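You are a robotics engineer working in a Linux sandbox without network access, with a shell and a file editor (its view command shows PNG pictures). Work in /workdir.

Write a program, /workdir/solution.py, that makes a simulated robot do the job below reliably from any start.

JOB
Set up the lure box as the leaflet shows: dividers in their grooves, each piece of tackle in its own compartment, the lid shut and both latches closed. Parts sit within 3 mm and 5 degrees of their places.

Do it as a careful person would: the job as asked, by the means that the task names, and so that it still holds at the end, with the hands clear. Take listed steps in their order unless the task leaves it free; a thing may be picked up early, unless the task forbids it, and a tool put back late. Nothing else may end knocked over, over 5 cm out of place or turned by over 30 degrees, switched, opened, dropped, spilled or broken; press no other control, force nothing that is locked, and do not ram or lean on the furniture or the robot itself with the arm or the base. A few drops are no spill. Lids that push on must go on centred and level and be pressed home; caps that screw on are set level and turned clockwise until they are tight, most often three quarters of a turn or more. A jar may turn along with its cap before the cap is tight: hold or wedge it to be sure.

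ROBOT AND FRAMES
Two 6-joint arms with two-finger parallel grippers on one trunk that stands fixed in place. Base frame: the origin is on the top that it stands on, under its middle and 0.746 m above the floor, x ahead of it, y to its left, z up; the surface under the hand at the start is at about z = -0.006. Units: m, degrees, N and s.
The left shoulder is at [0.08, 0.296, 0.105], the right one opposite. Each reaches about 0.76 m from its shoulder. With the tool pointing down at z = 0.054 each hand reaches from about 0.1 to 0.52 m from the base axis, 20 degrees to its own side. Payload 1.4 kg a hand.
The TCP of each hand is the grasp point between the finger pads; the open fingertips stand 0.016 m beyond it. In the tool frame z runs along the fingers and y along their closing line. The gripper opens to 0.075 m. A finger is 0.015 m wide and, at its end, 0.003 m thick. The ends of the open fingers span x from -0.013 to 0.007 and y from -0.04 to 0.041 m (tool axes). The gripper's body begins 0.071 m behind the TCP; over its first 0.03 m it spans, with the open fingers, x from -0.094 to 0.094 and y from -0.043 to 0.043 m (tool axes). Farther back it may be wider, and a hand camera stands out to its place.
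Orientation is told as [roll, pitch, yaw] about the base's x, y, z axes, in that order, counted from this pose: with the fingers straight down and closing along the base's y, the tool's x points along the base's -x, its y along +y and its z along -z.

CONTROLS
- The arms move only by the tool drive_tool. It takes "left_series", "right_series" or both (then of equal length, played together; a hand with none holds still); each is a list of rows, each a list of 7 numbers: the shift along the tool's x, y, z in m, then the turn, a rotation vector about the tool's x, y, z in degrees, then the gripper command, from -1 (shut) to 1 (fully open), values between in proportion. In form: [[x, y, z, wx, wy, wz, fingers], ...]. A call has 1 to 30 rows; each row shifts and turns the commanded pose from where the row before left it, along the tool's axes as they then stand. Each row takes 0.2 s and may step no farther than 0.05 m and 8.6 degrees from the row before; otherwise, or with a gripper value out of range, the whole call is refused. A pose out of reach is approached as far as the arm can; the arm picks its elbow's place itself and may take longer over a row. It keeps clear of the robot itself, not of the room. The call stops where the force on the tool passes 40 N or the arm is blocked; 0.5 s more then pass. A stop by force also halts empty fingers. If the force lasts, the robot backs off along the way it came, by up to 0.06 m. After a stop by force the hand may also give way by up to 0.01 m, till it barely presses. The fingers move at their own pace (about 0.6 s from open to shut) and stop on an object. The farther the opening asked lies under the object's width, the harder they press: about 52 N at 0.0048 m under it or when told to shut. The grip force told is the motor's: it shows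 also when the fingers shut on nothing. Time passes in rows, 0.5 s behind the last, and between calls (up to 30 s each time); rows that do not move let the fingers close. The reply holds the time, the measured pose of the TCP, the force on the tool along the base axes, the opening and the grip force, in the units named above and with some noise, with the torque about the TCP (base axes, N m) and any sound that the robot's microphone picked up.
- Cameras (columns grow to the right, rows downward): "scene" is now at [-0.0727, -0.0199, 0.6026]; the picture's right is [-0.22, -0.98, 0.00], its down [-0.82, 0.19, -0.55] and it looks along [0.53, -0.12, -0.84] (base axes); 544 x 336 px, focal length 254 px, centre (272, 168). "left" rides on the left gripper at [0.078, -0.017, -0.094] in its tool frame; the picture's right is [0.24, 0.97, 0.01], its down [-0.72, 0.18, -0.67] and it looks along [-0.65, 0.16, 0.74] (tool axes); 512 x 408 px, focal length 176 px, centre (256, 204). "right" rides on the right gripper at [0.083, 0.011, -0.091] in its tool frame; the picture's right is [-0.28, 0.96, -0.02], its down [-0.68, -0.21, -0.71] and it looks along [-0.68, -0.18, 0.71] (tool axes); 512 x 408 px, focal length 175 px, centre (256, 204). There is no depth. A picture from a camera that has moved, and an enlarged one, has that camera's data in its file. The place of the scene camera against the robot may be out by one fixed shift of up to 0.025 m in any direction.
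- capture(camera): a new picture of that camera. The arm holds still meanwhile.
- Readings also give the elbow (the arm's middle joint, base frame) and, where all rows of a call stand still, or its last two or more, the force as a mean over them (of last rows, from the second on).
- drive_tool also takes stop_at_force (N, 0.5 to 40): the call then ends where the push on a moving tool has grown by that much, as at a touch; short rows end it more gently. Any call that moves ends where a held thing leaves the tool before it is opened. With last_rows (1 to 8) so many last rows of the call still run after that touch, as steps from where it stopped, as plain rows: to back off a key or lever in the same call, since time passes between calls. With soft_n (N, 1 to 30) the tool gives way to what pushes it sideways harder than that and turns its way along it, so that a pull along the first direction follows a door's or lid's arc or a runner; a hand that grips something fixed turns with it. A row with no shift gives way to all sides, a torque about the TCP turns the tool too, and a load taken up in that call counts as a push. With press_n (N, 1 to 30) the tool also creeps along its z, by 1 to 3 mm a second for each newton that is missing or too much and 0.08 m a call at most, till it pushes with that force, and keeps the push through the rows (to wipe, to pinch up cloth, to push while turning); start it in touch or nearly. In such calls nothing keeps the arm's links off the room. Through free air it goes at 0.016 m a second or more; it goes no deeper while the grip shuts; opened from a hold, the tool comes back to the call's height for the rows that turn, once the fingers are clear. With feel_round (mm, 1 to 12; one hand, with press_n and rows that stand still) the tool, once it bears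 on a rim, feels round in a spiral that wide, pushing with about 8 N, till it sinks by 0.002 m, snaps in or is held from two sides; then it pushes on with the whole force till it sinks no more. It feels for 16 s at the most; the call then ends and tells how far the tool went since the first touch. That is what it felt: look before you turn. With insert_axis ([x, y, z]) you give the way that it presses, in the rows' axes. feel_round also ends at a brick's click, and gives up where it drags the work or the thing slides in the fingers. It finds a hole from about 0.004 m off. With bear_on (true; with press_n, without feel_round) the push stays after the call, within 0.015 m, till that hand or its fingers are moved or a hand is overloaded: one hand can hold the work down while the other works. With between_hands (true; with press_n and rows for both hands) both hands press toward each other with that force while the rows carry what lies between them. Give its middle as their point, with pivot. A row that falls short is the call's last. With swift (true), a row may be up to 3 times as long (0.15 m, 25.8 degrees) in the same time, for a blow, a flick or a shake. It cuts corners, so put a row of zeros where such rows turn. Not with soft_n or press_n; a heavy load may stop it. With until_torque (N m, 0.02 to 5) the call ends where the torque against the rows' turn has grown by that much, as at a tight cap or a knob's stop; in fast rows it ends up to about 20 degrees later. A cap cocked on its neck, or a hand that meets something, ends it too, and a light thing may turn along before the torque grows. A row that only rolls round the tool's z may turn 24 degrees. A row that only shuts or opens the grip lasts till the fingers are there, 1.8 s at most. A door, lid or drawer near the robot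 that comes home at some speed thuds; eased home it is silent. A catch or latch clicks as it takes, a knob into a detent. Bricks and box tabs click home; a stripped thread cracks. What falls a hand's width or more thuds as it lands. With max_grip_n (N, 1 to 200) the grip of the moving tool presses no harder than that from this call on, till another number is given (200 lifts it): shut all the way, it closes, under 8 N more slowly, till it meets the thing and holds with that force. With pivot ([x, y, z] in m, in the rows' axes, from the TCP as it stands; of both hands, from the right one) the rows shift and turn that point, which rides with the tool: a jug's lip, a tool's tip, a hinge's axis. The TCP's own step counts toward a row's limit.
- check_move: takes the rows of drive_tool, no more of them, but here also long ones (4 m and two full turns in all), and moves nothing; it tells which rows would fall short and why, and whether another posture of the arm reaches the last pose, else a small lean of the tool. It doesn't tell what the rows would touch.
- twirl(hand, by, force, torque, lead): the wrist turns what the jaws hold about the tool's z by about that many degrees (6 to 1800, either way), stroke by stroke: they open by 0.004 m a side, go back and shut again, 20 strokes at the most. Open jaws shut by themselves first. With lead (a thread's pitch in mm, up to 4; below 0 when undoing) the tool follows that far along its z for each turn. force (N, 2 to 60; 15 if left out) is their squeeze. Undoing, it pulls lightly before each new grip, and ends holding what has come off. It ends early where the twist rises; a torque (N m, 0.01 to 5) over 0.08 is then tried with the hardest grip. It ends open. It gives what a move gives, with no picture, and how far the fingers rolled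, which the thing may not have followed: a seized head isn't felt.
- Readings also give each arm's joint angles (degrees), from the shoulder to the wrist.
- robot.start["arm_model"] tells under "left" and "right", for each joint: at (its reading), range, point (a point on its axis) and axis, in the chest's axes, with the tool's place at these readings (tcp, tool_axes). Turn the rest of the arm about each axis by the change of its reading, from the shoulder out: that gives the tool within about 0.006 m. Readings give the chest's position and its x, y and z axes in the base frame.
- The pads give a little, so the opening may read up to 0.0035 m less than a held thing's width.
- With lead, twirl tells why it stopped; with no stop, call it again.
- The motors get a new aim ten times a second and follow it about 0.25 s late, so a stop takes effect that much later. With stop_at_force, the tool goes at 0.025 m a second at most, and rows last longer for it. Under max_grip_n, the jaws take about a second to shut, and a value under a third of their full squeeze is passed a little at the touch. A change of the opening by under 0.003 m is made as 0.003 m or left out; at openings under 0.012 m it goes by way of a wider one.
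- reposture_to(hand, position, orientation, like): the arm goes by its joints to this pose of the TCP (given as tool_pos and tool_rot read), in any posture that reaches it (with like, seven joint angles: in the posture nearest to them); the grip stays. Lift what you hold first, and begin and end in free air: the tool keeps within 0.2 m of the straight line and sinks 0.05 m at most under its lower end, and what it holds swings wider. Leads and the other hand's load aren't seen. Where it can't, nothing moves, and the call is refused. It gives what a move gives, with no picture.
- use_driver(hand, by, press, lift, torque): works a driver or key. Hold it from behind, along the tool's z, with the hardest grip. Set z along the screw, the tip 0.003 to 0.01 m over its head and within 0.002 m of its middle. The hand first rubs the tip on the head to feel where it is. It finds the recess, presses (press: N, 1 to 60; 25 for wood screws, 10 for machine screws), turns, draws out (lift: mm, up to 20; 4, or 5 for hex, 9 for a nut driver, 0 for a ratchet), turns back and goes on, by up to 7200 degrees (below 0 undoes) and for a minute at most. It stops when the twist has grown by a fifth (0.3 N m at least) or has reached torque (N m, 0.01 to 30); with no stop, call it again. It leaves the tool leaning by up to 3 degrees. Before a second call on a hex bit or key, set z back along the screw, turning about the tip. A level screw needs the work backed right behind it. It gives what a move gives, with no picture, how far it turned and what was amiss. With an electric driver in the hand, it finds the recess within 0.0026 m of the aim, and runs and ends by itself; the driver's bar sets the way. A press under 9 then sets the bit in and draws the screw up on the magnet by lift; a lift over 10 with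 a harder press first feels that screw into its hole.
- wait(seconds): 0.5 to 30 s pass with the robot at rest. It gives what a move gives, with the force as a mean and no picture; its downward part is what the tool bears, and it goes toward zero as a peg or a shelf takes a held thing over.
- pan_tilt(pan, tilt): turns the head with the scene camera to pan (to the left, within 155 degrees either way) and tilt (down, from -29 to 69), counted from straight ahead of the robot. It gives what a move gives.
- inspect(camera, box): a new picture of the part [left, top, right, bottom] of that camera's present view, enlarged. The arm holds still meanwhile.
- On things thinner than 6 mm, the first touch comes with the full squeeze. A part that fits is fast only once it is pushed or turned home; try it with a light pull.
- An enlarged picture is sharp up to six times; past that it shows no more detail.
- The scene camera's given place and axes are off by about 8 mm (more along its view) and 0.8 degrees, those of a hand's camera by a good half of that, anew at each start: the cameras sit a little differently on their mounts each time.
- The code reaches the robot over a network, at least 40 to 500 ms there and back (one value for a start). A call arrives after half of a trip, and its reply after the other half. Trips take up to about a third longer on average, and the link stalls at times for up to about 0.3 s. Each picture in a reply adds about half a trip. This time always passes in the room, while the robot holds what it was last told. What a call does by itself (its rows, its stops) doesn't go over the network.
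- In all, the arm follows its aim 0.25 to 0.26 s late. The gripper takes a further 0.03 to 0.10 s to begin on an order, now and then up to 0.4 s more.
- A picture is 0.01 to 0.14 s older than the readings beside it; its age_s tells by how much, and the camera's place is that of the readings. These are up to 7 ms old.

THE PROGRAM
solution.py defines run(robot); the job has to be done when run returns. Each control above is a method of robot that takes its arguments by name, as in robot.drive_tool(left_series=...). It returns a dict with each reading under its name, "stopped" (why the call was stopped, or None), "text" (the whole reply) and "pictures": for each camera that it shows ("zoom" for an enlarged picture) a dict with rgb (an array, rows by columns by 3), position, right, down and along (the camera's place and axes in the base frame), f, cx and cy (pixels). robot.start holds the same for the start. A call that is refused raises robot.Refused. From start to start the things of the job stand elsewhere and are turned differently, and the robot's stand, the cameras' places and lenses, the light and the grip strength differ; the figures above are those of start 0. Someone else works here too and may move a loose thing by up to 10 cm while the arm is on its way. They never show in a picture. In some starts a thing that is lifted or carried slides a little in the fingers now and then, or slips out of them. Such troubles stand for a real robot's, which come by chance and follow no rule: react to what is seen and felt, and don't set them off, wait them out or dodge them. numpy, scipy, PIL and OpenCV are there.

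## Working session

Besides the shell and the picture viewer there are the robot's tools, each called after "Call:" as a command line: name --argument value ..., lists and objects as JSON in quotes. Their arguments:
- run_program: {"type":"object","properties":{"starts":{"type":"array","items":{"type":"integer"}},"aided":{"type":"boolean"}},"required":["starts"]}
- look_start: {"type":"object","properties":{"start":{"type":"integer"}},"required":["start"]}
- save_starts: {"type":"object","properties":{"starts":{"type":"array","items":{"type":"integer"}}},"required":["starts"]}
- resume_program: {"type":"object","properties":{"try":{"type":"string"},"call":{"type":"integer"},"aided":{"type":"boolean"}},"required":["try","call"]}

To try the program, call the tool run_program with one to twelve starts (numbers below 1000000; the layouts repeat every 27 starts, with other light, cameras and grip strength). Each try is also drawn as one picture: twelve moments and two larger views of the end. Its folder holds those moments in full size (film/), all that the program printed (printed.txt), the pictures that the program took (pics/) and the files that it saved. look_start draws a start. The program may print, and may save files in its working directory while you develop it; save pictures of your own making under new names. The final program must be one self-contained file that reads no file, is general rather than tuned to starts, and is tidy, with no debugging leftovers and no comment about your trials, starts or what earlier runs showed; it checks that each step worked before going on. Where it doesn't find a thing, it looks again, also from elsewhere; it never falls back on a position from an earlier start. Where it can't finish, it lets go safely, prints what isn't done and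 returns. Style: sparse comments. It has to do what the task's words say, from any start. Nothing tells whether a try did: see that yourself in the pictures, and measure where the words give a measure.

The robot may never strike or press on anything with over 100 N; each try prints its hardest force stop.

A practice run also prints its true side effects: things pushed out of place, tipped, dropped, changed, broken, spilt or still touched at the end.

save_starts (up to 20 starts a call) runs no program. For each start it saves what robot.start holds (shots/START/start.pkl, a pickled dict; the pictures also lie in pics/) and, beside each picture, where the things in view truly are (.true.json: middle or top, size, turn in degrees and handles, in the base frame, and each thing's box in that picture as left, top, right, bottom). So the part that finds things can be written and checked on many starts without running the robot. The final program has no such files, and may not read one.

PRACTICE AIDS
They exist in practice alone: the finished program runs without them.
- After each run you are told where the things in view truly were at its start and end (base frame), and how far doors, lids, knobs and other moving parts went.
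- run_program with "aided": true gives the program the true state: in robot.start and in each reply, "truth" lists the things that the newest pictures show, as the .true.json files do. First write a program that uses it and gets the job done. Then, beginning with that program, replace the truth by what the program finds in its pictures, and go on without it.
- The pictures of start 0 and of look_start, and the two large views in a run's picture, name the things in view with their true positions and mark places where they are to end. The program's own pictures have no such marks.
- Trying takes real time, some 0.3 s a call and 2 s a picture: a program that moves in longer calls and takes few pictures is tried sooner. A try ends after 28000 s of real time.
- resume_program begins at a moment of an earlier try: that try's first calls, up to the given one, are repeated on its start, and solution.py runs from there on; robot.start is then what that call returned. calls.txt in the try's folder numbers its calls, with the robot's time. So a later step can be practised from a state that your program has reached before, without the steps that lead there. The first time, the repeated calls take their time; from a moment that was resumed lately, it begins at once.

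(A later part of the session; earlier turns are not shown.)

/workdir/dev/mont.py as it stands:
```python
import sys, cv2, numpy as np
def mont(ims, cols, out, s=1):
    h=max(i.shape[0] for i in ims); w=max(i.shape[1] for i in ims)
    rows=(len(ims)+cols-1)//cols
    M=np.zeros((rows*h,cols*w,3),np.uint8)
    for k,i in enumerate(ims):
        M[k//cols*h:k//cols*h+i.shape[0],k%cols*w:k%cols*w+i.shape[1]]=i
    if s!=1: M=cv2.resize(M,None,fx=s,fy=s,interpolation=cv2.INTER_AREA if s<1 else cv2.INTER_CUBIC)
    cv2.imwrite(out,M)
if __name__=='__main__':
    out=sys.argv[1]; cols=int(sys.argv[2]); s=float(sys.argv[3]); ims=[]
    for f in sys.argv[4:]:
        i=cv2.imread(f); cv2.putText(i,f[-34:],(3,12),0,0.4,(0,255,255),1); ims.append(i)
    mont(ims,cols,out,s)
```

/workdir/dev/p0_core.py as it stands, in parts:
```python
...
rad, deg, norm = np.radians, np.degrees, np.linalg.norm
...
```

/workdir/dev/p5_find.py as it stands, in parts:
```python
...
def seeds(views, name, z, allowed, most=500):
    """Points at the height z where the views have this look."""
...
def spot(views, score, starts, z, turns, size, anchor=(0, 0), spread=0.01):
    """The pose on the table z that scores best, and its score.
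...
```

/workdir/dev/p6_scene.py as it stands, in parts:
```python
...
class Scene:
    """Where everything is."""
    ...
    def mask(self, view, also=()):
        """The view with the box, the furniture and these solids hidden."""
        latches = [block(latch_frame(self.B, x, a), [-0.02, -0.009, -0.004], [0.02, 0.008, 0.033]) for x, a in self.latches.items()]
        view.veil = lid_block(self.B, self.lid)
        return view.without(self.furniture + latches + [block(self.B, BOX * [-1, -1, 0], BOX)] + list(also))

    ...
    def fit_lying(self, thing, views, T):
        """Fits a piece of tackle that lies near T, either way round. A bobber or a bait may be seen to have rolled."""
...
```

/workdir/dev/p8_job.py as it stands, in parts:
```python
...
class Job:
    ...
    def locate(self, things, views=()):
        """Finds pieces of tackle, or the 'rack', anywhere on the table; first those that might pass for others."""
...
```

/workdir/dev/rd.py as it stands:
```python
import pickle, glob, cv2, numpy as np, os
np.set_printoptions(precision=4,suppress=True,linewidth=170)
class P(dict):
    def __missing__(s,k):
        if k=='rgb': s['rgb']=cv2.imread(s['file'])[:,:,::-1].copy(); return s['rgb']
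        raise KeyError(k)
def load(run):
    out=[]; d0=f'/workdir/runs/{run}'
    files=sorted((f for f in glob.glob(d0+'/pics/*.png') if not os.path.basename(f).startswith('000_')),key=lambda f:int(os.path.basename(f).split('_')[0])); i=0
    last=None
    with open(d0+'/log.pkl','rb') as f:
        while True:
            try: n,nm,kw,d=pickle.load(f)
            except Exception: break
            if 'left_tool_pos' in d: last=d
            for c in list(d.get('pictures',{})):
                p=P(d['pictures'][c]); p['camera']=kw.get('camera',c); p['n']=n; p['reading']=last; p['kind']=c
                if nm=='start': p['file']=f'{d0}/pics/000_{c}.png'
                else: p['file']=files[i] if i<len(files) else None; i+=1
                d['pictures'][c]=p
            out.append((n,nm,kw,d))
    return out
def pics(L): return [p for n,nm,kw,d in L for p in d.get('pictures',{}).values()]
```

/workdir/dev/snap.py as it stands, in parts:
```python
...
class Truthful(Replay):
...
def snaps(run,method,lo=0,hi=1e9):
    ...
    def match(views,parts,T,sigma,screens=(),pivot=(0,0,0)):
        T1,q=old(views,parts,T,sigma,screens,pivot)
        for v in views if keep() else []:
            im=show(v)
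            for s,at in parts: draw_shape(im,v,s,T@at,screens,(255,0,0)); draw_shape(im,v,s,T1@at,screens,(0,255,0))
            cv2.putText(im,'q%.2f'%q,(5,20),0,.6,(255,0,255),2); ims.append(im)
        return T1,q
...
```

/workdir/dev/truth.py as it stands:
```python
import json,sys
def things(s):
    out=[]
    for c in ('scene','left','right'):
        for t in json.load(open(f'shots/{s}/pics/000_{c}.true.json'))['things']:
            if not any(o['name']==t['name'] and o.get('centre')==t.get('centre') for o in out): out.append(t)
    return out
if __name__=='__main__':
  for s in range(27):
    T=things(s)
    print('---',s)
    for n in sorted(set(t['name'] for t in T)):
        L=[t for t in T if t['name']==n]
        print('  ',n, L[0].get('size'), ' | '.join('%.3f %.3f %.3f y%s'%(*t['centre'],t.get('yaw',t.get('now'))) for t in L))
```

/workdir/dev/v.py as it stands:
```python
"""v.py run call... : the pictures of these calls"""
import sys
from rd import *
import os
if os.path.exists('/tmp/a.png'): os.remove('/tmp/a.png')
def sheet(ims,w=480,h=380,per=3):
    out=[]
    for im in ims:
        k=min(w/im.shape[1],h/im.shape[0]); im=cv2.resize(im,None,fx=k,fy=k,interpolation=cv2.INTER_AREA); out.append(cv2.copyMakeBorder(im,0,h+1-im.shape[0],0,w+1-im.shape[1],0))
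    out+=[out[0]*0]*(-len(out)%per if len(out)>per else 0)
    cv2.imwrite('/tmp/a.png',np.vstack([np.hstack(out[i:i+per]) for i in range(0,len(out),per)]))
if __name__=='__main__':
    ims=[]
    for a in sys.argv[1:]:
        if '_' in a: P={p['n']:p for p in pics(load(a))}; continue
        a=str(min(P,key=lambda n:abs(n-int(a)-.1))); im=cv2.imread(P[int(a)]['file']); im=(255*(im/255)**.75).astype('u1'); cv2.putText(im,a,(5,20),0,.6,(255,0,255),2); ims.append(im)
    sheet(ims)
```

View /tmp/a.png

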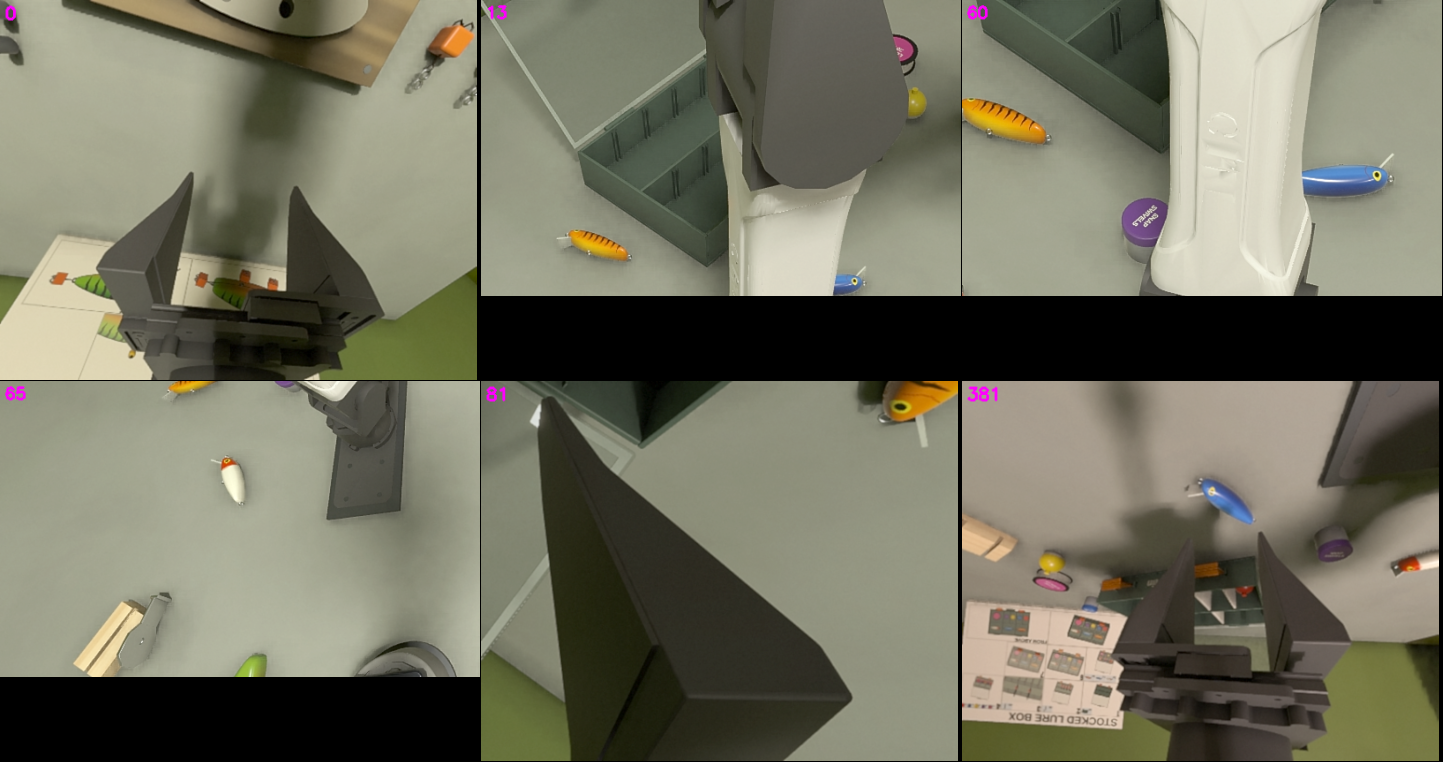

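```bash
cd /workdir/dev; cat snap.py; cat ed.py; grep -n -E "white|==|TROUBLE|SLIDE|FAILED|LOST" ../runs/059_start475/out.txt | cut -c1-170 | awk '{key=$3" "$4" "$5" "$6" "$7" "$8; if (key!=p) print; p=key}' | tail -50
```

```text
"""snap.py run... : replays runs with their own code, pickles the Job at the entry of chosen methods.
snaps(run, method) then yields (call, job, args) made of the PRESENT code, wired to the logged replies."""
import sys,io,types,pickle,importlib.util,contextlib
import lib
from lib import *
METHODS='sight sight_held stow locate check_seats shut_lid close_latch recover keep survey fit_divider sight_box find_box put_back'.split()
class Pk(pickle.Pickler):
    def persistent_id(s,o):
        if isinstance(o,(types.FunctionType,Replay,types.GeneratorType,itertools.chain)) or type(o).__name__ in('View','Shape'): return 'x'
        if isinstance(o,np.ndarray) and o.size>1e5: return 'x'
class OldHold:
    def __new__(c,*a): return Hold(*(a if len(a)==7 else a[:4]+(0,)+a[4:]))
class Un(pickle.Unpickler):
    def persistent_load(s,i): return None
    def find_class(s,m,n):
        if n=='Hold': return OldHold
        return getattr(lib,n) if m=='sol' else super().find_class(m,n)
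class Truthful(Replay):
    last_text=''
    @property
    def seen_truth(s):
        now=[]; k=s.i
        while k>0 and not(now and s.L[k][1]=='drive_tool'): now+=(s.L[k][3].get('truth') or [])*bool(s.L[k][3].get('pictures')); k-=1
        return dict(now=now,**{'box':t for t in now if t['name']=='lure box'})
def make(run,until=1500):
    spec=importlib.util.spec_from_file_location('sol',f'/workdir/runs/{run}/solution.py'); S=importlib.util.module_from_spec(spec); sys.modules['sol']=S; spec.loader.exec_module(S)
    R=Replay(run); R.L=R.L[:until]; R.__dict__.update(seen_truth=None,last_text=''); out=[]
    for m in METHODS:
        def new(self,*a,m=m,old=getattr(S.Job,m,None)):
            f=io.BytesIO(); Pk(f).dump((self,a)); out.append((m,R.i,f.getvalue()))
            for e in R.L[1:max(1,R.i-30)]:
                for p in e[3].get('pictures',{}).values(): p.pop('rgb',0)
            return old(self,*a)
        setattr(S.Job,m,new)
    try:
        with contextlib.redirect_stdout(io.StringIO()): S.run(R)
    except Replay.End: pass
    pickle.dump(out,open(f'/workdir/runs/{run}/snaps.pkl','wb')); print(run,R.i,len(R.L),len(out))
def snaps(run,method,lo=0,hi=1e9):
    if not os.path.exists(f'/workdir/runs/{run}/snaps.pkl'): make(run)
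    R=Truthful(run); fresh={t.name:t for t in tackle_list()}
    for m,i,b in pickle.load(open(f'/workdir/runs/{run}/snaps.pkl','rb')):
        if m==method and lo<=i<=hi:
            job,a=Un(io.BytesIO(b)).load(); R.i=i; job.rig.robot=R; job.rig.lenses=dict(R.start['pictures'])
            for t in job.scene.tackle: t.__dict__.update(fresh[t.name].__dict__)
            job.__dict__.setdefault('begun',set())
            yield i,job,a
def watch(ims,keep=lambda:True):
    """draws every outline fit into ims"""
    old=lib.match
    def match(views,parts,T,sigma,screens=(),pivot=(0,0,0)):
        T1,q=old(views,parts,T,sigma,screens,pivot)
        for v in views if keep() else []:
            im=show(v)
            for s,at in parts: draw_shape(im,v,s,T@at,screens,(255,0,0)); draw_shape(im,v,s,T1@at,screens,(0,255,0))
            cv2.putText(im,'q%.2f'%q,(5,20),0,.6,(255,0,255),2); ims.append(im)
        return T1,q
    lib.match=match
if __name__=='__main__':
    from multiprocessing import Pool
    with Pool(2,maxtasksperchild=1) as P: P.map(make,sys.argv[1:],1)
def edit(f,*pairs):
    p='/workdir/dev/'+f; s=open(p).read()
    for a,b in pairs:
        if isinstance(a,tuple):
            assert s.count(a[0])==1,(f,a,s.count(a[0])); i=s.index(a[0]); j=s.index(a[1],i) if a[1] else len(s); s=s[:i]+b+s[j:]
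        else:
            assert s.count(a)==1,(f,a,s.count(a)); s=s.replace(a,b)
    open(p,'w').write(s)
275:450 623 == stow the swivel tub
295:480 658 == stow the leader spool
315:510 697 == stow the orange crankbait
319:512 705 found white crankbait [ 0.096  0.134 -0.003] -26.676 0.604 0.112
339:540 744 == stow the blue crankbait
364:581 799 == stow the white crankbait
365:581 799 plan white crankbait 5.643 14.000 -inf
379:619 864 take white crankbait 5.643 left (20, 15, 0.014, 0) 6.156 moved [-0.5  1.5  0.6  0.   0.   0.7] 
385:636 880 LOST white crankbait 0.000 ]
391:636 880 TROUBLE the white crankbait slipped from the fingers
398:649 899 seat white crankbait 0.076 [  1.7  -2.    0.    0.    0.  179.7] 
400:666 916 found white crankbait [-0.003  0.054 -0.003] -177.790 0.746 0.313
401:668 918 plan white crankbait -inf 14.000 -inf
402:674 924 NO SLIDE box
403:680 928 NO SLIDE rack
404:680 928 TROUBLE the white crankbait is out of reach
405:680 928 plan white crankbait -inf 14.000 -inf
406:686 935 NO SLIDE box
407:692 938 NO SLIDE rack
408:692 938 TROUBLE the white crankbait is out of reach
409:692 938 plan white crankbait -inf 14.000 -inf
410:698 945 NO SLIDE box
411:704 949 NO SLIDE rack
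412:704 949 TROUBLE the white crankbait is out of reach
413:704 949 plan white crankbait -inf 14.000 -inf
414:710 956 NO SLIDE box
415:716 960 NO SLIDE rack
416:716 960 TROUBLE the white crankbait is out of reach
417:716 960 plan white crankbait -inf 14.000 -inf
418:722 966 NO SLIDE box
419:728 970 NO SLIDE rack
420:728 970 TROUBLE the white crankbait is out of reach
421:728 970 plan white crankbait -inf 14.000 -inf
422:734 977 NO SLIDE box
423:740 980 NO SLIDE rack
424:740 980 TROUBLE the white crankbait is out of reach
425:740 980 plan white crankbait -inf 14.000 -inf
426:746 988 NO SLIDE box
427:752 991 NO SLIDE rack
428:752 991 TROUBLE the white crankbait is out of reach
429:752 991 plan white crankbait -inf 14.000 -inf
430:758 998 NO SLIDE box
431:764 1001 NO SLIDE rack
432:764 1001 TROUBLE the white crankbait is out of reach
433:764 1001 plan white crankbait -inf 14.000 -inf
434:770 1009 NO SLIDE box
435:776 1012 NO SLIDE rack
436:776 1012 TROUBLE the white crankbait is out of reach
437:776 1012 FAILED stow the white crankbait the white crankbait is out of reach
438:776 1012 == move the hands clear
```

```bash
cd /workdir/dev; cat p7_plan.py p9_run.py
```

```text
# ---------------------------------------------------------------- choosing grasps

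PAD = np.array([-0.001, 0.0, TIP - 0.005])
TILTS = (0, -8, -15, -22, -30, -36, -42, -43.5, -45, -48, -51, 10, 20, 30, 40)
Hold = namedtuple('Hold', 'merit arm tilt lean shift yaw out')


def leeway(way):
    """The degrees by which these joint settings stay off the joints' limits and off the stretched elbow."""
    return np.minimum(np.array(way) - Q_LOW - [0, 0, 19, 0, 0, 0], Q_HIGH - way).min()


def grasp(thing, T, hold):
    """The tool's pose for a hold on the thing at T. The flattest holds, for the farthest reach, stay short of its middle."""
    R = rz(hold.yaw) @ rx(hold.lean) @ DOWN @ ry(hold.tilt)
    low = ((FINGER[:, :3] - PAD) @ (R[2] * [1, 0, 1]) - FINGER[:, 3]).min() - abs(R[2, 1]) * (thing.width + thing.slack) / 2
    short = ramp(hold.tilt, -42, -45) * (0.003 + 0.2 * thing.width) * unit(R[:, 2] * [1, 1, 0])
    return T @ pose([hold.shift, 0, max(thing.grip, 0.0025 - low)] - R @ PAD - short, R)


def offset_in(tool, G):
    """How far a thing sits off its hold when the fingers close at tool instead of G; they centre it on their line."""
    miss = inv(tool) @ G
    return pose(miss[:3, 3] * [1, 0, 1], rot(rotvec(miss[:3, :3]) * [0, 1, 0]))


def rated(thing, T, hold, space, boxed):
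    """The hold with its merit (about the clearance in mm) and its way out, or None where it is impossible."""
    G, best = grasp(thing, T, hold), None
    q = hold.arm.solve(G, 2)
    room, own = (-1, -1) if q is None else space.gaps(q)
    if T[2, 2] < 0.96:
        room = min(room, 3 * ((moved(G, space.hand) @ [0, 0, 1, -1]).min() - apply(T, thing.grip * UP)[2] + thing.grip - 0.002))
    if min(room, own) < -0.001:
        return None
    ways = [0.035 * UP] if isinstance(thing, Divider) and not boxed else [0.05 * UP, 0.045 * unit(UP - 2 * G[:3, 2]) + 0.007 * UP][:2 - boxed]
    for out in ways:
        above = hold.arm.solve(shifted(G, out), 2)
        if above is not None:
            least, own_least = np.minimum((room, own), space.gaps(above))
            limit = min(leeway([q, above]), 10)
            awkward = 0.03 * abs(hold.tilt) + 0.15 * abs(hold.lean) + 300 * abs(hold.shift) + 2 * ramp(hold.tilt, -42, -45)
            merit = (1000 * min(3 * least + 0.004 if boxed else least, 0.012, own_least / 2, 0.0015 * limit) +
                     0.2 * limit - awkward - ramp(q[2], 48, 28))
            if min(least, own_least) > -0.001 and (best is None or merit > best.merit + 0.5):
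                best = hold._replace(merit=merit, out=out)
    return best


def grip_space(scene, thing, arm, boxed):
    """The free space for a hand at the thing. Nothing else may come between the fingers with a piece of tackle."""
    width = min(OPEN, thing.width + (thing.play - 0.001 if boxed else thing.slack))
    span = beads(*([PAD[0], side * (width / 2 - 0.003), PAD[2], 0.003] for side in (-1, 1)), 11) if thing in scene.tackle else None
    return scene.space(arm, width, span, [thing], dip=0.02, planning=True)


def much_alike(a, b):
    return a.arm is b.arm and abs(a.tilt - b.tilt) < 10 and abs(wrap(a.yaw - b.yaw)) < 20


def holds(scene, thing, T, boxed, styles=None):
    """All holds on the thing at T, best first; those that have failed count less. A style is (arm, tilt, lean, shift)."""
    styles = styles or list(itertools.product(scene.rig.able, TILTS, thing.leans, thing.shifts[:1 if boxed else None]))
    spaces = {arm: grip_space(scene, thing, arm, boxed) for arm in {style[0] for style in styles}}
    found = [rated(thing, T, Hold(0, *style, yaw, None), spaces[style[0]], boxed) for style in styles for yaw in thing.yaws]
    found = [hold._replace(merit=hold.merit - 1.5 * sum(much_alike(hold, other) for other in thing.failed)) for hold in found if hold]
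    return sorted(found, key=lambda hold: -hold.merit)


def styles_of(found, count):
    """The best few styles of each arm among these holds."""
    styles = list(dict.fromkeys(hold[1:5] for hold in found))
    return [s for k, s in enumerate(styles) if sum(better[0] is s[0] for better in styles[:k]) < count]


def top(found):
    return found[0][0] if found else -np.inf


def pairs(thing, firsts, lasts):
    """(merit, first, last) for the holds at two places that are one and the same in the hand, best first."""
    def kind(hold):
        return hold[1:5 if thing.alike else 6]

    best = {kind(hold): hold for hold in reversed(lasts)}
    found = [(a, best[kind(a)]) for a in firsts if kind(a) in best]
    return sorted([(min(a.merit, b.merit) + 0.1 * (a.merit + b.merit) - 3 * (not a.arm.calibrated), a, b) for a, b in found],
                  key=lambda leg: -leg[0])


def stopover(scene, thing, firsts, lasts, spots):
    """A place on the table where the thing can be taken anew: (merit, the legs that lead there, its pose)."""
    styles, (P, room), best = [styles_of(firsts, 4), styles_of(lasts, 3)], spots, (-np.inf, [], None)
    if not (firsts and lasts):
        return best
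    start = firsts[0].arm.T if scene.where(thing) is None else scene.where(thing)
    cost = 0.08 * (norm(P - start[:3, 3], axis=1) + norm(P - scene.B[:3, 3], axis=1)) - np.minimum(room, 0.11)
    for hold in (max(found, key=lambda hold: hold.merit + 3 * hold.arm.calibrated) for found in (firsts, lasts)):
        cost += 4 * (norm(P[:, :2] - ARM_BASE[hold.arm.side][:2], axis=1) - 0.33 + 0.003 * hold.tilt) ** 2
    for k in range(min(len(P), 70)):
        p = P[np.argmin(cost)]
        cost += 0.1 * np.exp(-(norm(P - p, axis=1) / 0.025) ** 2)
        for yaw in [0] if thing.alike else range(0, 360, 30):
            S = pose(p, rz(yaw))
            there = pairs(thing, firsts, holds(scene, thing, S, False, styles[0]))
            onward = there and pairs(thing, holds(scene, thing, S, False, styles[1]), lasts)
            if onward:
                merits = top(there), top(onward)
                best = max(best, (0.9 * min(merits) + 0.1 * max(merits), there, S), key=lambda found: found[0])
        if best[0] > min(top(firsts), top(lasts)) - 0.2 * k:
            break
    return best


# ---------------------------------------------------------------- sliding the box or the rack

Slide = namedtuple('Slide', 'merit goal handle hold in_the_way')


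def poses_around(T, reach, step, turns):
    """Poses near T, each with the length of the way there."""
    steps = np.arange(-reach, reach + 1e-6, step)
    return [(np.hypot(x, y) + 0.002 * abs(a), nudged(T, [x, y, 0, 0, 0, rad(a)])) for x in steps for y in steps for a in turns]


def best_slide(scene, body, goals, worth, view, movable):
    """The best slide of a body to one of the goals (cost, pose); worth(scene) rates the outcome, up to 10.

    Only the movable tackle may be in its way.
    """
    start, outline = scene.pose_of(body), OUTLINES[body]
    loose = [t for t in scene.dividers + scene.tackle if t.T is not None]
    solids = Solids([t.solid(t.T) for t in loose] + scene.supposing(body, pose(9 * UP)).blocks(loose) + FRAME)
    view, options = scene.mask(view, [(T, half + 0.01, r) for T, half, r in scene.blocks()]), []
    needed = np.minimum(solids.distances(apply(start, outline[:, :3])).min(1) - 0.002, 0.016)
    for cost, goal in goals:
        swept = np.vstack([apply(T, outline[:, :3]) for T in between(start, goal, 7)[1:]])
        hit = solids.distances(swept).min(1) < needed
        in_the_way = list(itertools.compress(loose, hit))
        if not hit[len(loose):].any() and all(t in movable for t in in_the_way):
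            strange = (gather([view], 'pale', swept[swept[:, 2] < scene.z + 0.03], 1.0) < 0.3).mean()
            options.append((cost + 0.15 * len(in_the_way) + 2 * strange, goal, in_the_way))
    best = Slide(-12, None, None, None, None)
    for cost, goal, in_the_way in sorted(options, key=lambda option: option[0]):
        if 10 - 30 * cost <= best.merit:
            break
        merit = min(worth(scene.supposing(body, goal)), 10) - 30 * cost
        for k, handle in enumerate(HANDLES[body]):
            if merit - 0.1 * k <= best.merit:
                break
            found = None
            for there in (scene.supposing(body, T) for T in between(start, goal, 3)):
                here = holds(there, handle, there.where(handle), body == 'box', found and styles_of(found, 20))
                found = here if found is None else [first._replace(merit=m) for m, first, _ in pairs(handle, found, here)]
                if not found:
                    break
            if merit - 0.1 * k + min(top(found) - 7, 0) > best.merit:
                best = Slide(merit - 0.1 * k + min(top(found) - 7, 0), goal, handle, found[0], in_the_way)
    return best if best.hold else None


# ---------------------------------------------------------------- strokes for the lid and the latches

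CAGE, CAGE_DEPTH, PINCH = 0.06, 0.02, 0.045
Stroke = namedtuple('Stroke', 'merit arm style')


def fingertips(B, point, lean, yaw, tilt):
    """The tool's pose with the fingertips' middle at a point of the box."""
    R = rx(lean) @ ry(tilt) @ rz(yaw) @ DOWN
    return B @ pose(point - TIP * R[:, 2], R)


def lid_stroke(B, x, first_lean, last_lean, yaw, tilt, end=0):
    """Comes down over the lid's edge with open fingers, and takes it along to the angle end."""
    poses = []
    for angle in np.arange(LID_OPEN + 4, end, -5):
        lean = np.interp(angle, [20, LID_OPEN], [last_lean, first_lean])
        aside = (CAGE / 2 - 0.002) * np.clip((90 - angle) / 20, -1, 1)
        tips = apply(lid_frame(pose(), angle), [x, -LID, 0.002]) + rx(lean) @ [0, aside, -CAGE_DEPTH]
        poses.append(fingertips(B, tips + max(0, BOX[2] + 0.004 + np.sin(rad(lean)) * CAGE / 2 - tips[2]) * UP, lean, yaw, tilt))
    away = [shifted(poses[-1], B[:3, :3] @ d) for d in ([0, -0.022, 0.002], [0, -0.025, 0.025])]
    return [shifted(poses[0], 0.04 * B[:3, :3] @ rx(first_lean) @ UP)] + poses + away * (end == 0)


def lid_styles():
    lid, hand = Solids([lid_block(pose(), 90), tab_block(pose(), 90)]), np.vstack([PALM, HEEL, *STALK.values()]) * [1, 0, 1, 1]
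    for x, yaw, tilt in itertools.product((-0.118, 0.118, -0.082, 0.082, -0.046, 0.046), (0, 180), range(-60, 61, 10)):
        if lid.clearance(moved(fingertips(pose(), apply(lid_frame(pose(), 90), [x, CAGE_DEPTH - LID, 0]), 0, yaw, tilt), hand)) > 0.006:
            for first, last in itertools.product((-20, -35, -5, 10), (35, 20, 5, -10)):
                yield 0.08 * abs(tilt) + 0.08 * abs(first + 20) + 0.25 * (35 - last), (x, first, last, yaw, tilt)


def latch_stroke(B, x, lean, yaw, tilt):
    """Swings a latch up against the lid with the back of the shut fingers."""
    poses, thickness = [], 0.002 + 0.004 * abs(np.sin(rad(yaw)))
    for angle in np.linspace(LATCH_OPEN, 7, 10):
        lip = apply(latch_frame(pose(), x, angle), [0, -0.009, 0.0295])
        poses.append(fingertips(B, lip - rx(lean) @ [0, thickness, np.interp(angle, [7, 50], [0.01, 0.015])], lean, yaw, tilt))
    out = -B[:3, 1]
    return ([shifted(poses[0], 0.014 * out + 0.04 * B[:3, :3] @ rx(lean) @ UP), shifted(poses[0], 0.011 * out)] + poses +
            [shifted(poses[-1], 0.008 * out), shifted(poses[-1], 0.01 * out + 0.035 * UP)])


def pinch_stroke(B, x, lean, yaw, tilt):
    """Sets one finger on the lid and the other before the latch."""
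    T = fingertips(B, np.array([x, -0.063, LID_TOP]) - rx(lean) @ [0, PINCH / 2, 0], lean, yaw, tilt)
    return [shifted(T, 0.035 * B[:3, :3] @ rx(lean) @ UP), T]


def bearing(B, T):
    """The fingertip that is on the lid in a pinch."""
    return np.array([0, np.sign(T[:3, 1] @ B[:3, 1]) * PINCH / 2, TIP])


def latch_styles(x, leans=(25, 15, 5, -5), yaws=range(0, -181, -30)):
    for lean, yaw, tilt in itertools.product(leans, yaws, range(-40, 41, 10)):
        yield 0.15 * abs(tilt) + 0.4 * abs(lean - leans[0]) + 2 * abs(np.sin(rad(yaw))), (x, lean, yaw, tilt)


def pinch_styles(x):
    return latch_styles(x, (21, 16, 11, 6, 2), (0, 180))


def strokes(scene, stroke, styles, width, skip):
    """The ways to make a stroke, best first. A style is (cost, the stroke's arguments)."""
    found, styles = [], sorted(styles)
    for arm in scene.rig.able:
        space = scene.space(arm, width, skip=skip, dip=0.02, planning=True)
        for cost, style in styles:
            merit = 22 - cost - 6 * (not arm.calibrated)
            if len(found) > 5 and merit < found[5].merit:
                break
            poses = stroke(scene.B, *style)
            poses = poses[:-1:1 + len(poses) // 10] + poses[-1:]
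            way = list(itertools.takewhile(lambda q: q is not None, (arm.solve(T, 3) for T in poses)))
            if len(way) == len(poses):
                room, own = np.min([space.gaps(q) for q in way], axis=0)
                if stroke is pinch_stroke:
                    own = min(own, 2 * guard_gap(arm.side, way[-1] - arm.errors + arm.give(way[-1], bearing(scene.B, poses[-1]), -31 * UP)))
                if min(room, own) > 0:
                    merit += 1000 * min(room, own / 2, 0.002 * leeway(way), 0.02) + 0.1 * min(leeway(way), 20) - 22
                    found = sorted(found + [Stroke(merit, arm, style)], key=lambda s: -s.merit)
    return found


def latch_room(scene):
    """How well the arms get at the latches."""
    return min(top(strokes(scene, stroke, styles(x), width, ['lid', x]))
               for x in LATCHES for stroke, styles, width in ((latch_stroke, latch_styles, 0), (pinch_stroke, pinch_styles, PINCH)))


def run(robot):
    job = Job(robot)

    def attempt(name, *step):
        log('==', name)
        try:
            job.persist(*step)
        except (Trouble, robot.Refused) as trouble:
            log('FAILED', name, trouble)
            print('Could not %s: %s.' % (name, trouble))
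            return False
        return True

    JOB.append(job)  #D
    steps = job.steps()
    for name, *step in steps:
        if not attempt(name, *step) and not job.can_do_without(step[0]):
            print('Not done: %s.' % '; '.join([name] + [later[0] for later in steps if later[1] != job.put_back]))
            if job.homes and attempt('let go', job.withdraw):
                for chore in job.tidying():
                    attempt(*chore)
            break
    attempt('move the hands clear', job.withdraw)
```

```bash
cd /workdir/dev; sed -n 364,400p ../runs/059_start475/out.txt | cut -c1-200; sed -n '622,640p' ../runs/059_start475/calls.txt | cut -c1-150; python3 - <<'E'
from rd import *
L=load('059_start475')
for e in L[624:639]:
    r=e[3]; print(e[0],e[1],len(e[2].get('left_series',[])),r.get('left_tool_pos'),r.get('left_tool_rot'),r.get('left_gripper_width'),r.get('left_grip_force'),r.get('stopped'),r.get('left_wrist_force'))
E
python3 v.py 059_start475 619 666 665
```

```text
581 799 == stow the white crankbait
581 799 plan white crankbait 5.643 14.000 -inf
583 809 go right [-125.    0.   65.   75.    0.    0.] 15 None
589 810 stopover 5.192 [ 0.16   0.06  -0.003]
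590 816 go left [-52.  11.  89.  63.  16.   3.] 2 None
593 820 go left [-62.  45.  32.  83.   7. -86.] 2 None
596 827 go left [-76.   2. 124.  32. -42. 111.] 2 None
599 829 go left [-76.  20.  82.  67. -32. 103.] 2 None
602 836 go left [-75.  14.  73.  59. -26. -94.] 2 None
605 842 go left [-66.  -6.  99.  50.  -7.  94.] 2 None
608 847 go left [-54. -16. 104.  59.   2. -47.] 2 None
611 850 go left [-71.  12.  92.  29.   5. -88.] 2 None
613 850 cal [0.611 0.623 0.603 0.62  0.581 0.61  0.597 0.58 ]
617 864 go left [-128.  -10.  133.   65.  -23.   31.] 25 None
619 864 sight 0.480
619 864 take white crankbait 5.643 left (20, 15, 0.014, 0) 6.156 moved [-0.5  1.5  0.6  0.   0.   0.7] 
623 867 sight 0.466
623 867 take white crankbait 5.643 left (20, 15, 0.014, 0) 6.918 moved [ 0.8 -0.2  0.   0.   0.  -0.5] 
633 875 gripped None 0.002 14.600 [3.2, 1.2, -1.0]
636 880 STOPPED stopped in row 5 (left hand): the held thing left the tool; the commanded pose is now the measured one
636 880 go left [ -40.    2.  123.   66.   23. -101.] 45 stopped in row 5 (left hand): the held thing left the tool; the commanded pose is now the measured one
636 880 LOST white crankbait 0.000 ]
left joints allow a turn about the tool's z of: [100.0, -70.0]
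chest position: [-0.0, -0.0002, 0.105]
chest axes: [[1.0, 0.0, 0.0], [0.0, 1.0, 0.0], [0.0, 0.0, 1.0]]
head pan, tilt: [-14.3, 58.0]
stopped in row 5 (left hand): the held thing left the tool; the commanded pose is now the measured one
636 880 TROUBLE the white crankbait slipped from the fingers
640 890 go left [ -1. -15.  70.  70.   0.   0.] 19 None
642 892 go left [ -1. -15.  70.  70.   0.   0.] 2 None
643 899 go right [ -2.   1. 125.  70. -38.  54.] 2 None
644 899 box right 0.507 0.507 [-0.5  0.9  0.   0.   0.   0.4]
648 899 keeled 0.142 0.062 -48.022
649 899 keeled 0.136 0.076 -47.960
649 899 seat white crankbait 0.076 [  1.7  -2.    0.    0.    0.  179.7] 
654 912 go right [-125.    0.   65.   75.    0.    0.] 2 None
666 916 found white crankbait [-0.003  0.054 -0.003] -177.790 0.746 0.313
622 866.7 s capture
623 866.8 s inspect
624 867.3 s check_move
625 869.2 s drive_tool
626 869.3 s check_move
627 870.2 s drive_tool
628 870.3 s check_move
629 871.3 s drive_tool
630 871.4 s check_move
631 872.3 s drive_tool
632 874.3 s drive_tool
633 875.3 s drive_tool
634 875.4 s check_move
635 877.5 s drive_tool
636 880.3 s drive_tool
637 881.1 s check_move
638 887.7 s drive_tool
639 887.8 s check_move
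640 890.1 s drive_tool
624 check_move 6 None None None None None None
625 drive_tool 6 [0.0366, 0.1295, 0.0245] [20.0, 17.7, -155.5] 0.0325 0.0 None [1.9, -1.8, 2.4]
626 check_move 2 None None None None None None
627 drive_tool 2 [0.0374, 0.1291, 0.0228] [20.4, 17.4, -154.9] 0.0325 0.1 None [-1.6, 0.2, 2.5]
628 check_move 2 None None None None None None
629 drive_tool 2 [0.0394, 0.1291, 0.0232] [20.3, 17.6, -154.6] 0.0325 0.1 None [-0.7, 2.1, -0.3]
630 check_move 2 None None None None None None
631 drive_tool 2 [0.0386, 0.1294, 0.0233] [20.3, 17.8, -155.2] 0.0325 0.1 None [4.8, 1.4, -2.0]
632 drive_tool 1 [0.0382, 0.1293, 0.0239] [20.3, 17.9, -155.4] 0.0146 14.3 None [4.2, 1.6, 0.5]
633 drive_tool 2 [0.0382, 0.1294, 0.0239] [20.3, 17.9, -155.4] 0.0146 14.2 None [3.2, 1.2, -1.0]
634 check_move 8 None None None None None None
635 drive_tool 8 [0.0398, 0.1304, 0.0732] [20.3, 17.8, -155.2] 0.0146 13.5 None [-0.1, 0.5, -3.1]
636 drive_tool 30 [-0.0404, 0.1037, 0.0875] [15.8, 3.8, -150.7] 0.0001 0.1 stopped in row 5 (left hand): the held thing left the tool; the commanded pose is now the measured one [1.2, -0.3, 0.0]
637 check_move 30 None None None None None None
638 drive_tool 30 [0.2979, 0.1488, 0.3504] [3.6, -53.0, -36.6] 0.0001 0.0 None [-1.6, 1.7, -6.1]
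```

View /tmp/a.png

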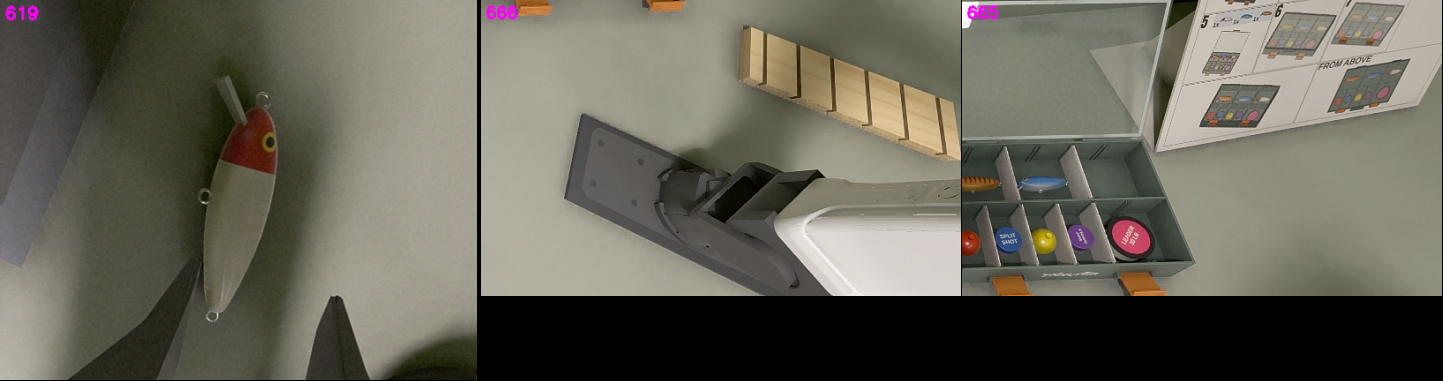

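```bash
cd /workdir/dev; cat p1_body.py; time python3 snap.py 059_start475 059_start472; python3 v.py 059_start475 660 661 662 663 664
```

```text
# ---------------------------------------------------------------- solids: blocks, and balls (x, y, z, radius)

def beads(a, b, n):
    return np.linspace(np.array(a, float), np.array(b, float), n)


def moved(T, balls):
    return np.c_[apply(T, balls[:, :3]), balls[:, 3]]


def block(T, lo, hi, rounding=0.0):
    """The span from lo to hi in the frame T; its upright edges may be rounded."""
    lo, hi = np.array(lo, float), np.array(hi, float)
    return T @ pose((lo + hi) / 2), (hi - lo) / 2, rounding


def drum(T, radius, bottom, top):
    return block(T, [-radius, -radius, bottom], [radius, radius, top], radius)


def around(balls):
    """A block that holds these balls."""
    middle = balls[:, :3].mean(0)
    axes = np.linalg.svd(balls[:, :3] - middle)[2].T
    local = (balls[:, :3] - middle) @ axes
    return block(pose(middle, axes), (local - balls[:, 3:]).min(0), (local + balls[:, 3:]).max(0))


def corners(b):
    return apply(b[0], b[1] * np.array([[i, j, k] for i in (-1, 1) for j in (-1, 1) for k in (-1, 1)]))


class Solids:
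    def __init__(self, blocks):
        self.blocks = list(blocks)
        self.T, self.half, self.rounding = (np.array([b[k] for b in blocks]) for k in range(3))

    def distances(self, P, pick=slice(None)):
        T, half, r = self.T[pick], self.half[pick], self.rounding[pick, None]
        d = np.abs((P[None] - T[:, None, :3, 3]) @ T[:, :3, :3]) - half[:, None]
        x, y, z = d[..., 0] + r, d[..., 1] + r, d[..., 2]
        flat = np.hypot(np.maximum(x, 0), np.maximum(y, 0)) + np.minimum(np.maximum(x, y), 0) - r
        return np.hypot(np.maximum(flat, 0), np.maximum(z, 0)) + np.minimum(np.maximum(flat, z), 0)

    def clearance(self, balls, most=0.05):
        """The least distance to any of the balls, counted up to most."""
        middle = balls[:, :3].mean(0)
        size = (norm(balls[:, :3] - middle, axis=1) + balls[:, 3]).max()
        near = self.distances(middle[None])[:, 0] < size + most
        return min(most, (self.distances(balls[:, :3], near) - balls[:, 3]).min()) if near.any() else most


# ---------------------------------------------------------------- the robot's body

OPEN, TIP = 0.075, 0.0163


def finger_balls():
    """One finger, its pad in the plane y = 0: a triangle that thickens towards the hand."""
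    z, back, front, thick = np.array([[-60, -50, -40, -20, -10, 0, 16], [-94, -66, -50, -33, -27, -20, -5],
                                      [12.5, 11.7, 11, 9.4, 8.7, 8, 6], [23, 22, 18, 10.5, 6.5, 4.3, 2.4]]) / 1000
    rows = []
    for h in np.array([15, 11, 7, 3, -1, -5, -10, -15, -21, -28, -37, -48]) / 1000:
        r = np.interp(h, z, thick) / 2
        rows.append(beads([np.interp(h, z, back) + r, r, h, r], [np.interp(h, z, front) - r, r, h, r], 3 + int(h < 5)))
    return np.vstack(rows)


FINGER = finger_balls()
HEEL = beads([-0.088, 0.012, -0.069, 0.012], [0.002, 0.012, -0.069, 0.012], 6)
PALM = np.array([[x, y, -0.086, 0.018] for x in (-0.081, -0.056, -0.032, -0.007) for y in (-0.029, 0, 0.029)])
BARREL = beads([-0.044, 0, -0.115, 0.032], [-0.044, 0, -0.19, 0.032], 4)
STALK = {side: np.vstack([beads([0, 0, -0.125, 0.012], [0.09, y, -0.107, 0.012], 5), [0.09, y, -0.105, 0.026]])
         for side, y in (('left', -0.016), ('right', 0.016))}
MAST = [drum(pose(), 0.053, -0.02, 0.04), drum(pose(), 0.042, 0, 0.095), drum(pose([0, 0, 0.08], ry(-19.5)), 0.02, 0, 0.48)]
FRAME = MAST + [block(pose(p * [1, 1, 0]), [-0.042, -0.107, -0.02], [0.039, 0.107, 0.009]) for p in ARM_BASE.values()] + [
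    drum(pose(p * [1, 1, 0]), 0.04, 0, 0.13) for p in ARM_BASE.values()]


def hand_parts(side, width):
    finger, heel, flip = FINGER + [0, width / 2, 0, 0], HEEL + [0, width / 2, 0, 0], [1, -1, 1, 1]
    return [finger, finger * flip, heel, heel * flip, PALM, BARREL, STALK[side]]


def link_parts(side, q, stand):
    """The tool's pose, and the wrist, forearm and upper arm."""
    T, (_, shoulder, elbow, wrist, knuckle, _), axes = chain(side, q)
    crook = elbow + 0.06 * rot(rad(FORE_BEND - 90) * axes[1]) @ unit(wrist - elbow)
    joint = np.array([[*wrist, 0.045], [*knuckle, 0.04], [*(knuckle - 0.06 * axes[4]), 0.042]])
    parts = [joint, beads([*crook, 0.05], [*wrist, 0.036], 7), beads([*shoulder, 0.042], [*elbow, 0.048], 7)]
    return stand @ T, [moved(stand, part) for part in parts]


GUARDED = np.vstack([beads([-3, 32, -3, 16], [-84, 49, -65, 16], 5), beads([-2, 52, -58, 13], [-52, 51, -70, 13], 4)])
GUARDED = np.vstack([GUARDED, GUARDED * [1, -1, 1, 1], beads([-27, -4, -130, 15], [85, 18, -112, 15], 5)]) / 1000
RODS = np.array([[0, 0, 0, 0, 0, 32, 52], [14, 0, 75, -178, 0, 530, 20], [-160, 0, 580, -150, 0, 640, 130],
                 [62, 223, 31, 62, 377, 31, 41], [60, 300, 0, 60, 300, 110, 46],
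                 [62, -223, 31, 62, -377, 31, 41], [60, -300, 0, 60, -300, 110, 46]]) / 1000


def guard_gap(side, q):
    """How far a joint command is from being refused because the robot would meet itself. The fingers count as open."""
    T, (wrist, forearm, upper) = link_parts(side, q, pose())
    balls = np.vstack([np.c_[np.vstack([forearm, wrist])[:, :3], [0.043] * 8 + [0.049, 0.039]],
                       moved(T, GUARDED * [1, 1 if side == 'right' else -1, 1, 1])])
    rods = np.vstack([[*upper[0, :3], *upper[-1, :3], 0.046], RODS])[:, None]
    P, d = balls[:, :3] - rods[..., :3], rods[..., 3:6] - rods[..., :3]
    gaps = norm(P - np.clip((P * d).sum(2) / (d * d).sum(2), 0, 1)[..., None] * d, axis=2) - balls[:, 3] - rods[..., 6]
    return min(gaps[0, len(forearm):].min(), gaps[1:].min())
059_start475 779 780 196
059_start472 546 547 137
real	3m27.245s
user	6m32.143s
sys	0m1.778s
```

View /tmp/a.png

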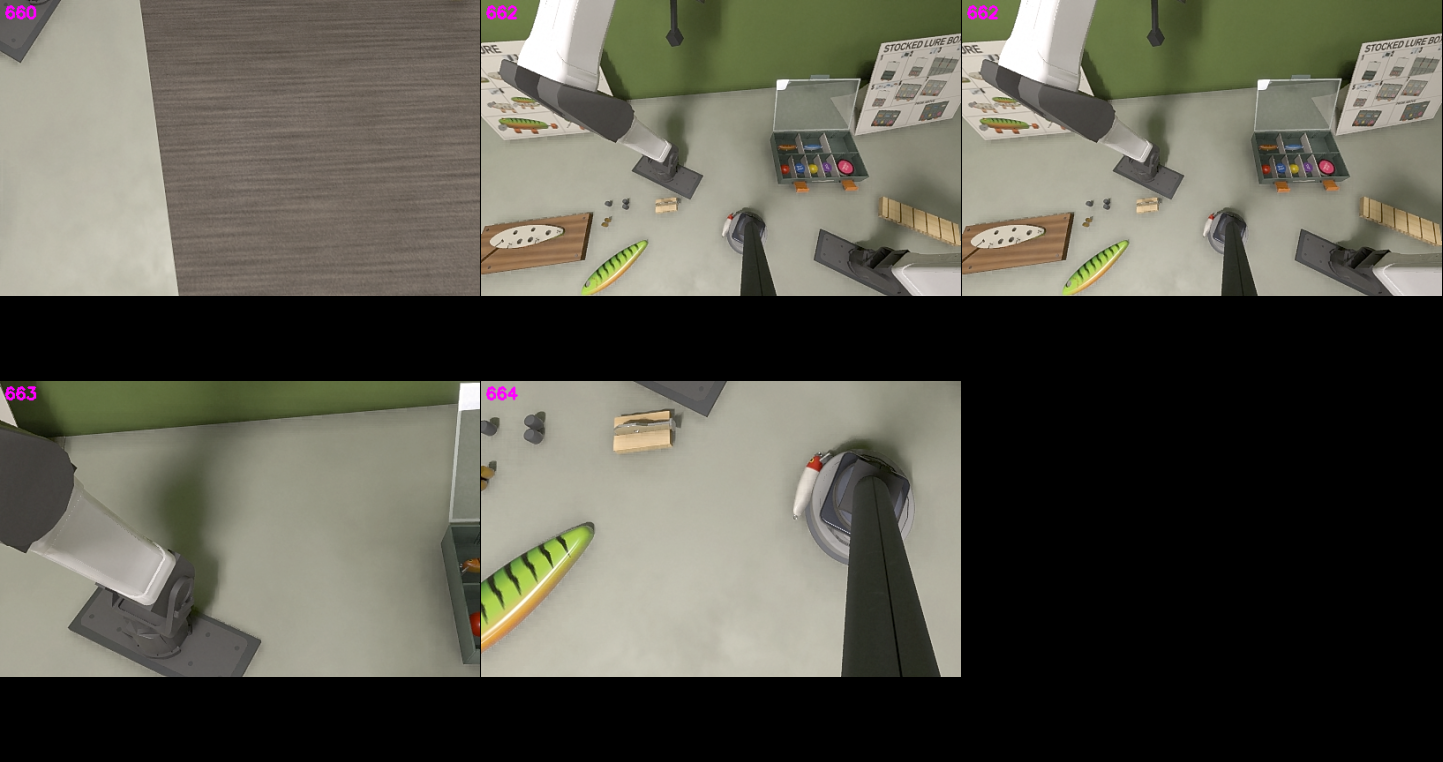

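```bash
cd /workdir/dev; cat > k50.py <<'E'
import glob,re,collections
C=collections.Counter(); L=collections.Counter()
for f in sorted(glob.glob('/workdir/runs/0[45]*/out.txt')):
    cur=None; last=None
    for l in open(f):
        m=re.match(r'\d+ \d+ take (.*?) -?\d+\.\d+ (left|right) \((.*?)\)',l)
        if m: last=(m[1].split()[-1],m[2],eval(m[3]))
        m=re.match(r'\d+ \d+ gripped None \S+ (\S+)',l)
        if m and last and len(last[2])==4:
            cur=(last[0],last[2][2],abs(last[2][1])>0); C[cur]+=1; w=m[1]
            if last[2][2]: print(f.split('/')[-2],last,w)
        if ' LOST ' in l and cur: L[cur]+=1; print('   LOST',f.split('/')[-2],last,w,l.split()[0])
for k in sorted(C): print(k,C[k],L[k])
E
python3 k50.py
cat > k51.py <<'E'
from snap import *
import lib
def cands(scene,thing,views,centre,reach):
    starts = seeds(views, thing.mark, scene.z + thing.level, lambda P: norm(P - centre, axis=1) < reach)
    T, score = spot(views, thing.score, starts, scene.z, thing.turns, 0.03, thing.anchor, 0.004)
    return (round(score,2),round(scene.fit_lying(thing,views,T)[1],2)) if T is not None else None
old=Scene.find_tackle
def ft(self,thing,views,centre,reach,least=0.0):
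    r=old(self,thing,views,centre,reach,least)
    if r:
        for twin in self.tackle:
            if twin.mark==thing.mark and twin is not thing:
                v=[self.mask(x) for x in views]
                print('@',self.rig.robot.i,v[0].camera,thing.name,thing.T[:2,3].round(3),cands(self,thing,v,thing.T[:3,3],.045),twin.name,cands(self,twin,v,thing.T[:3,3],.045),file=sys.stderr)
    return r
Scene.find_tackle=ft
for run in sys.argv[1:]:
  for i,job,a in snaps(run,'locate',0,400):
    try:
        with contextlib.redirect_stdout(io.StringIO()): job.locate([t for t in a[0] if getattr(t,'mark',0) in('blue','red')] or a[0])
    except Exception as e: print('X',i,repr(e)[:80])
E
python3 k51.py 059_start472
```

```text
046_start434 ('crankbait', 'right', (30, -15, 0.014, 0)) 16.700
   LOST 046_start435 ('spool', 'right', (0, 0, 0, 15)) 54.400 375
   LOST 046_start435 ('spool', 'right', (0, 0, 0, 15)) 54.400 416
048_start434 ('crankbait', 'right', (20, -15, 0.014, 0)) 16.600
056_start448 ('crankbait', 'right', (-30, 15, 0.014, 180)) 16.300
057_start453 ('crankbait', 'right', (30, 0, -0.014, 180)) 18.200
058_start461 ('crankbait', 'right', (30, -15, 0.014, 0)) 15.500
059_start474 ('crankbait', 'right', (20, -23, 0.014, 0)) 17.100
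059_start475 ('crankbait', 'left', (20, 15, 0.014, 0)) 14.600
   LOST 059_start475 ('crankbait', 'left', (20, 15, 0.014, 0)) 14.600 636
('bobber', 0, False) 220 0
('bobber', 0, True) 14 0
('box', 0, False) 56 0
('crankbait', -0.014, False) 1 0
('crankbait', 0, False) 230 0
('crankbait', 0, True) 105 0
('crankbait', 0.014, True) 6 1
('divider', 0, False) 410 0
('rack', 0, False) 57 0
('spool', 0, False) 96 2
('tub', 0, False) 167 0@ 60 scene split shot tub [ 0.086 -0.486] (np.float64(0.67), np.float64(0.31)) blue crankbait (np.float64(0.61), np.float64(0.01))
@ 65 scene white crankbait [ 0.227 -0.248] (np.float64(0.82), np.float64(0.3)) red bobber (np.float64(0.23), np.float64(0.09))
@ 81 right red bobber [ 0.409 -0.738] (np.float64(0.99), np.float64(0.5)) white crankbait (np.float64(0.93), np.float64(0.02))
@ 81 right blue crankbait [ 0.348 -0.837] (np.float64(0.61), np.float64(0.36)) split shot tub (np.float64(0.47), np.float64(0.0))
@ 391 scene split shot tub [ 0.087 -0.482] (np.float64(0.75), np.float64(0.33)) blue crankbait (np.float64(0.71), np.float64(0.1))
@ 405 scene split shot tub [ 0.087 -0.482] (np.float64(0.75), np.float64(0.31)) blue crankbait (np.float64(0.71), np.float64(0.09))
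```

```bash
cd /workdir/dev; python3 v.py 059_start472 77 78 79 80 64 63; grep -n "def has" -A4 p4_rig.py; grep -h -A3 -E "take \w+ crankbait" ../runs/05*/out.txt | grep gripped | awk '{printf "%d\n",$6}' | sort -n | uniq -c
```

```text
373:    def has(self, thing):
374-        return self.opening == 0 and max(0.0006, 0.7 * thing.width - 0.002) < self.width < 1.2 * thing.width + 0.002
375-
376-
377-class Rig:
      1 0
      1 13
      1 14
      1 15
      1 16
     10 17
    145 18
      1 33
```

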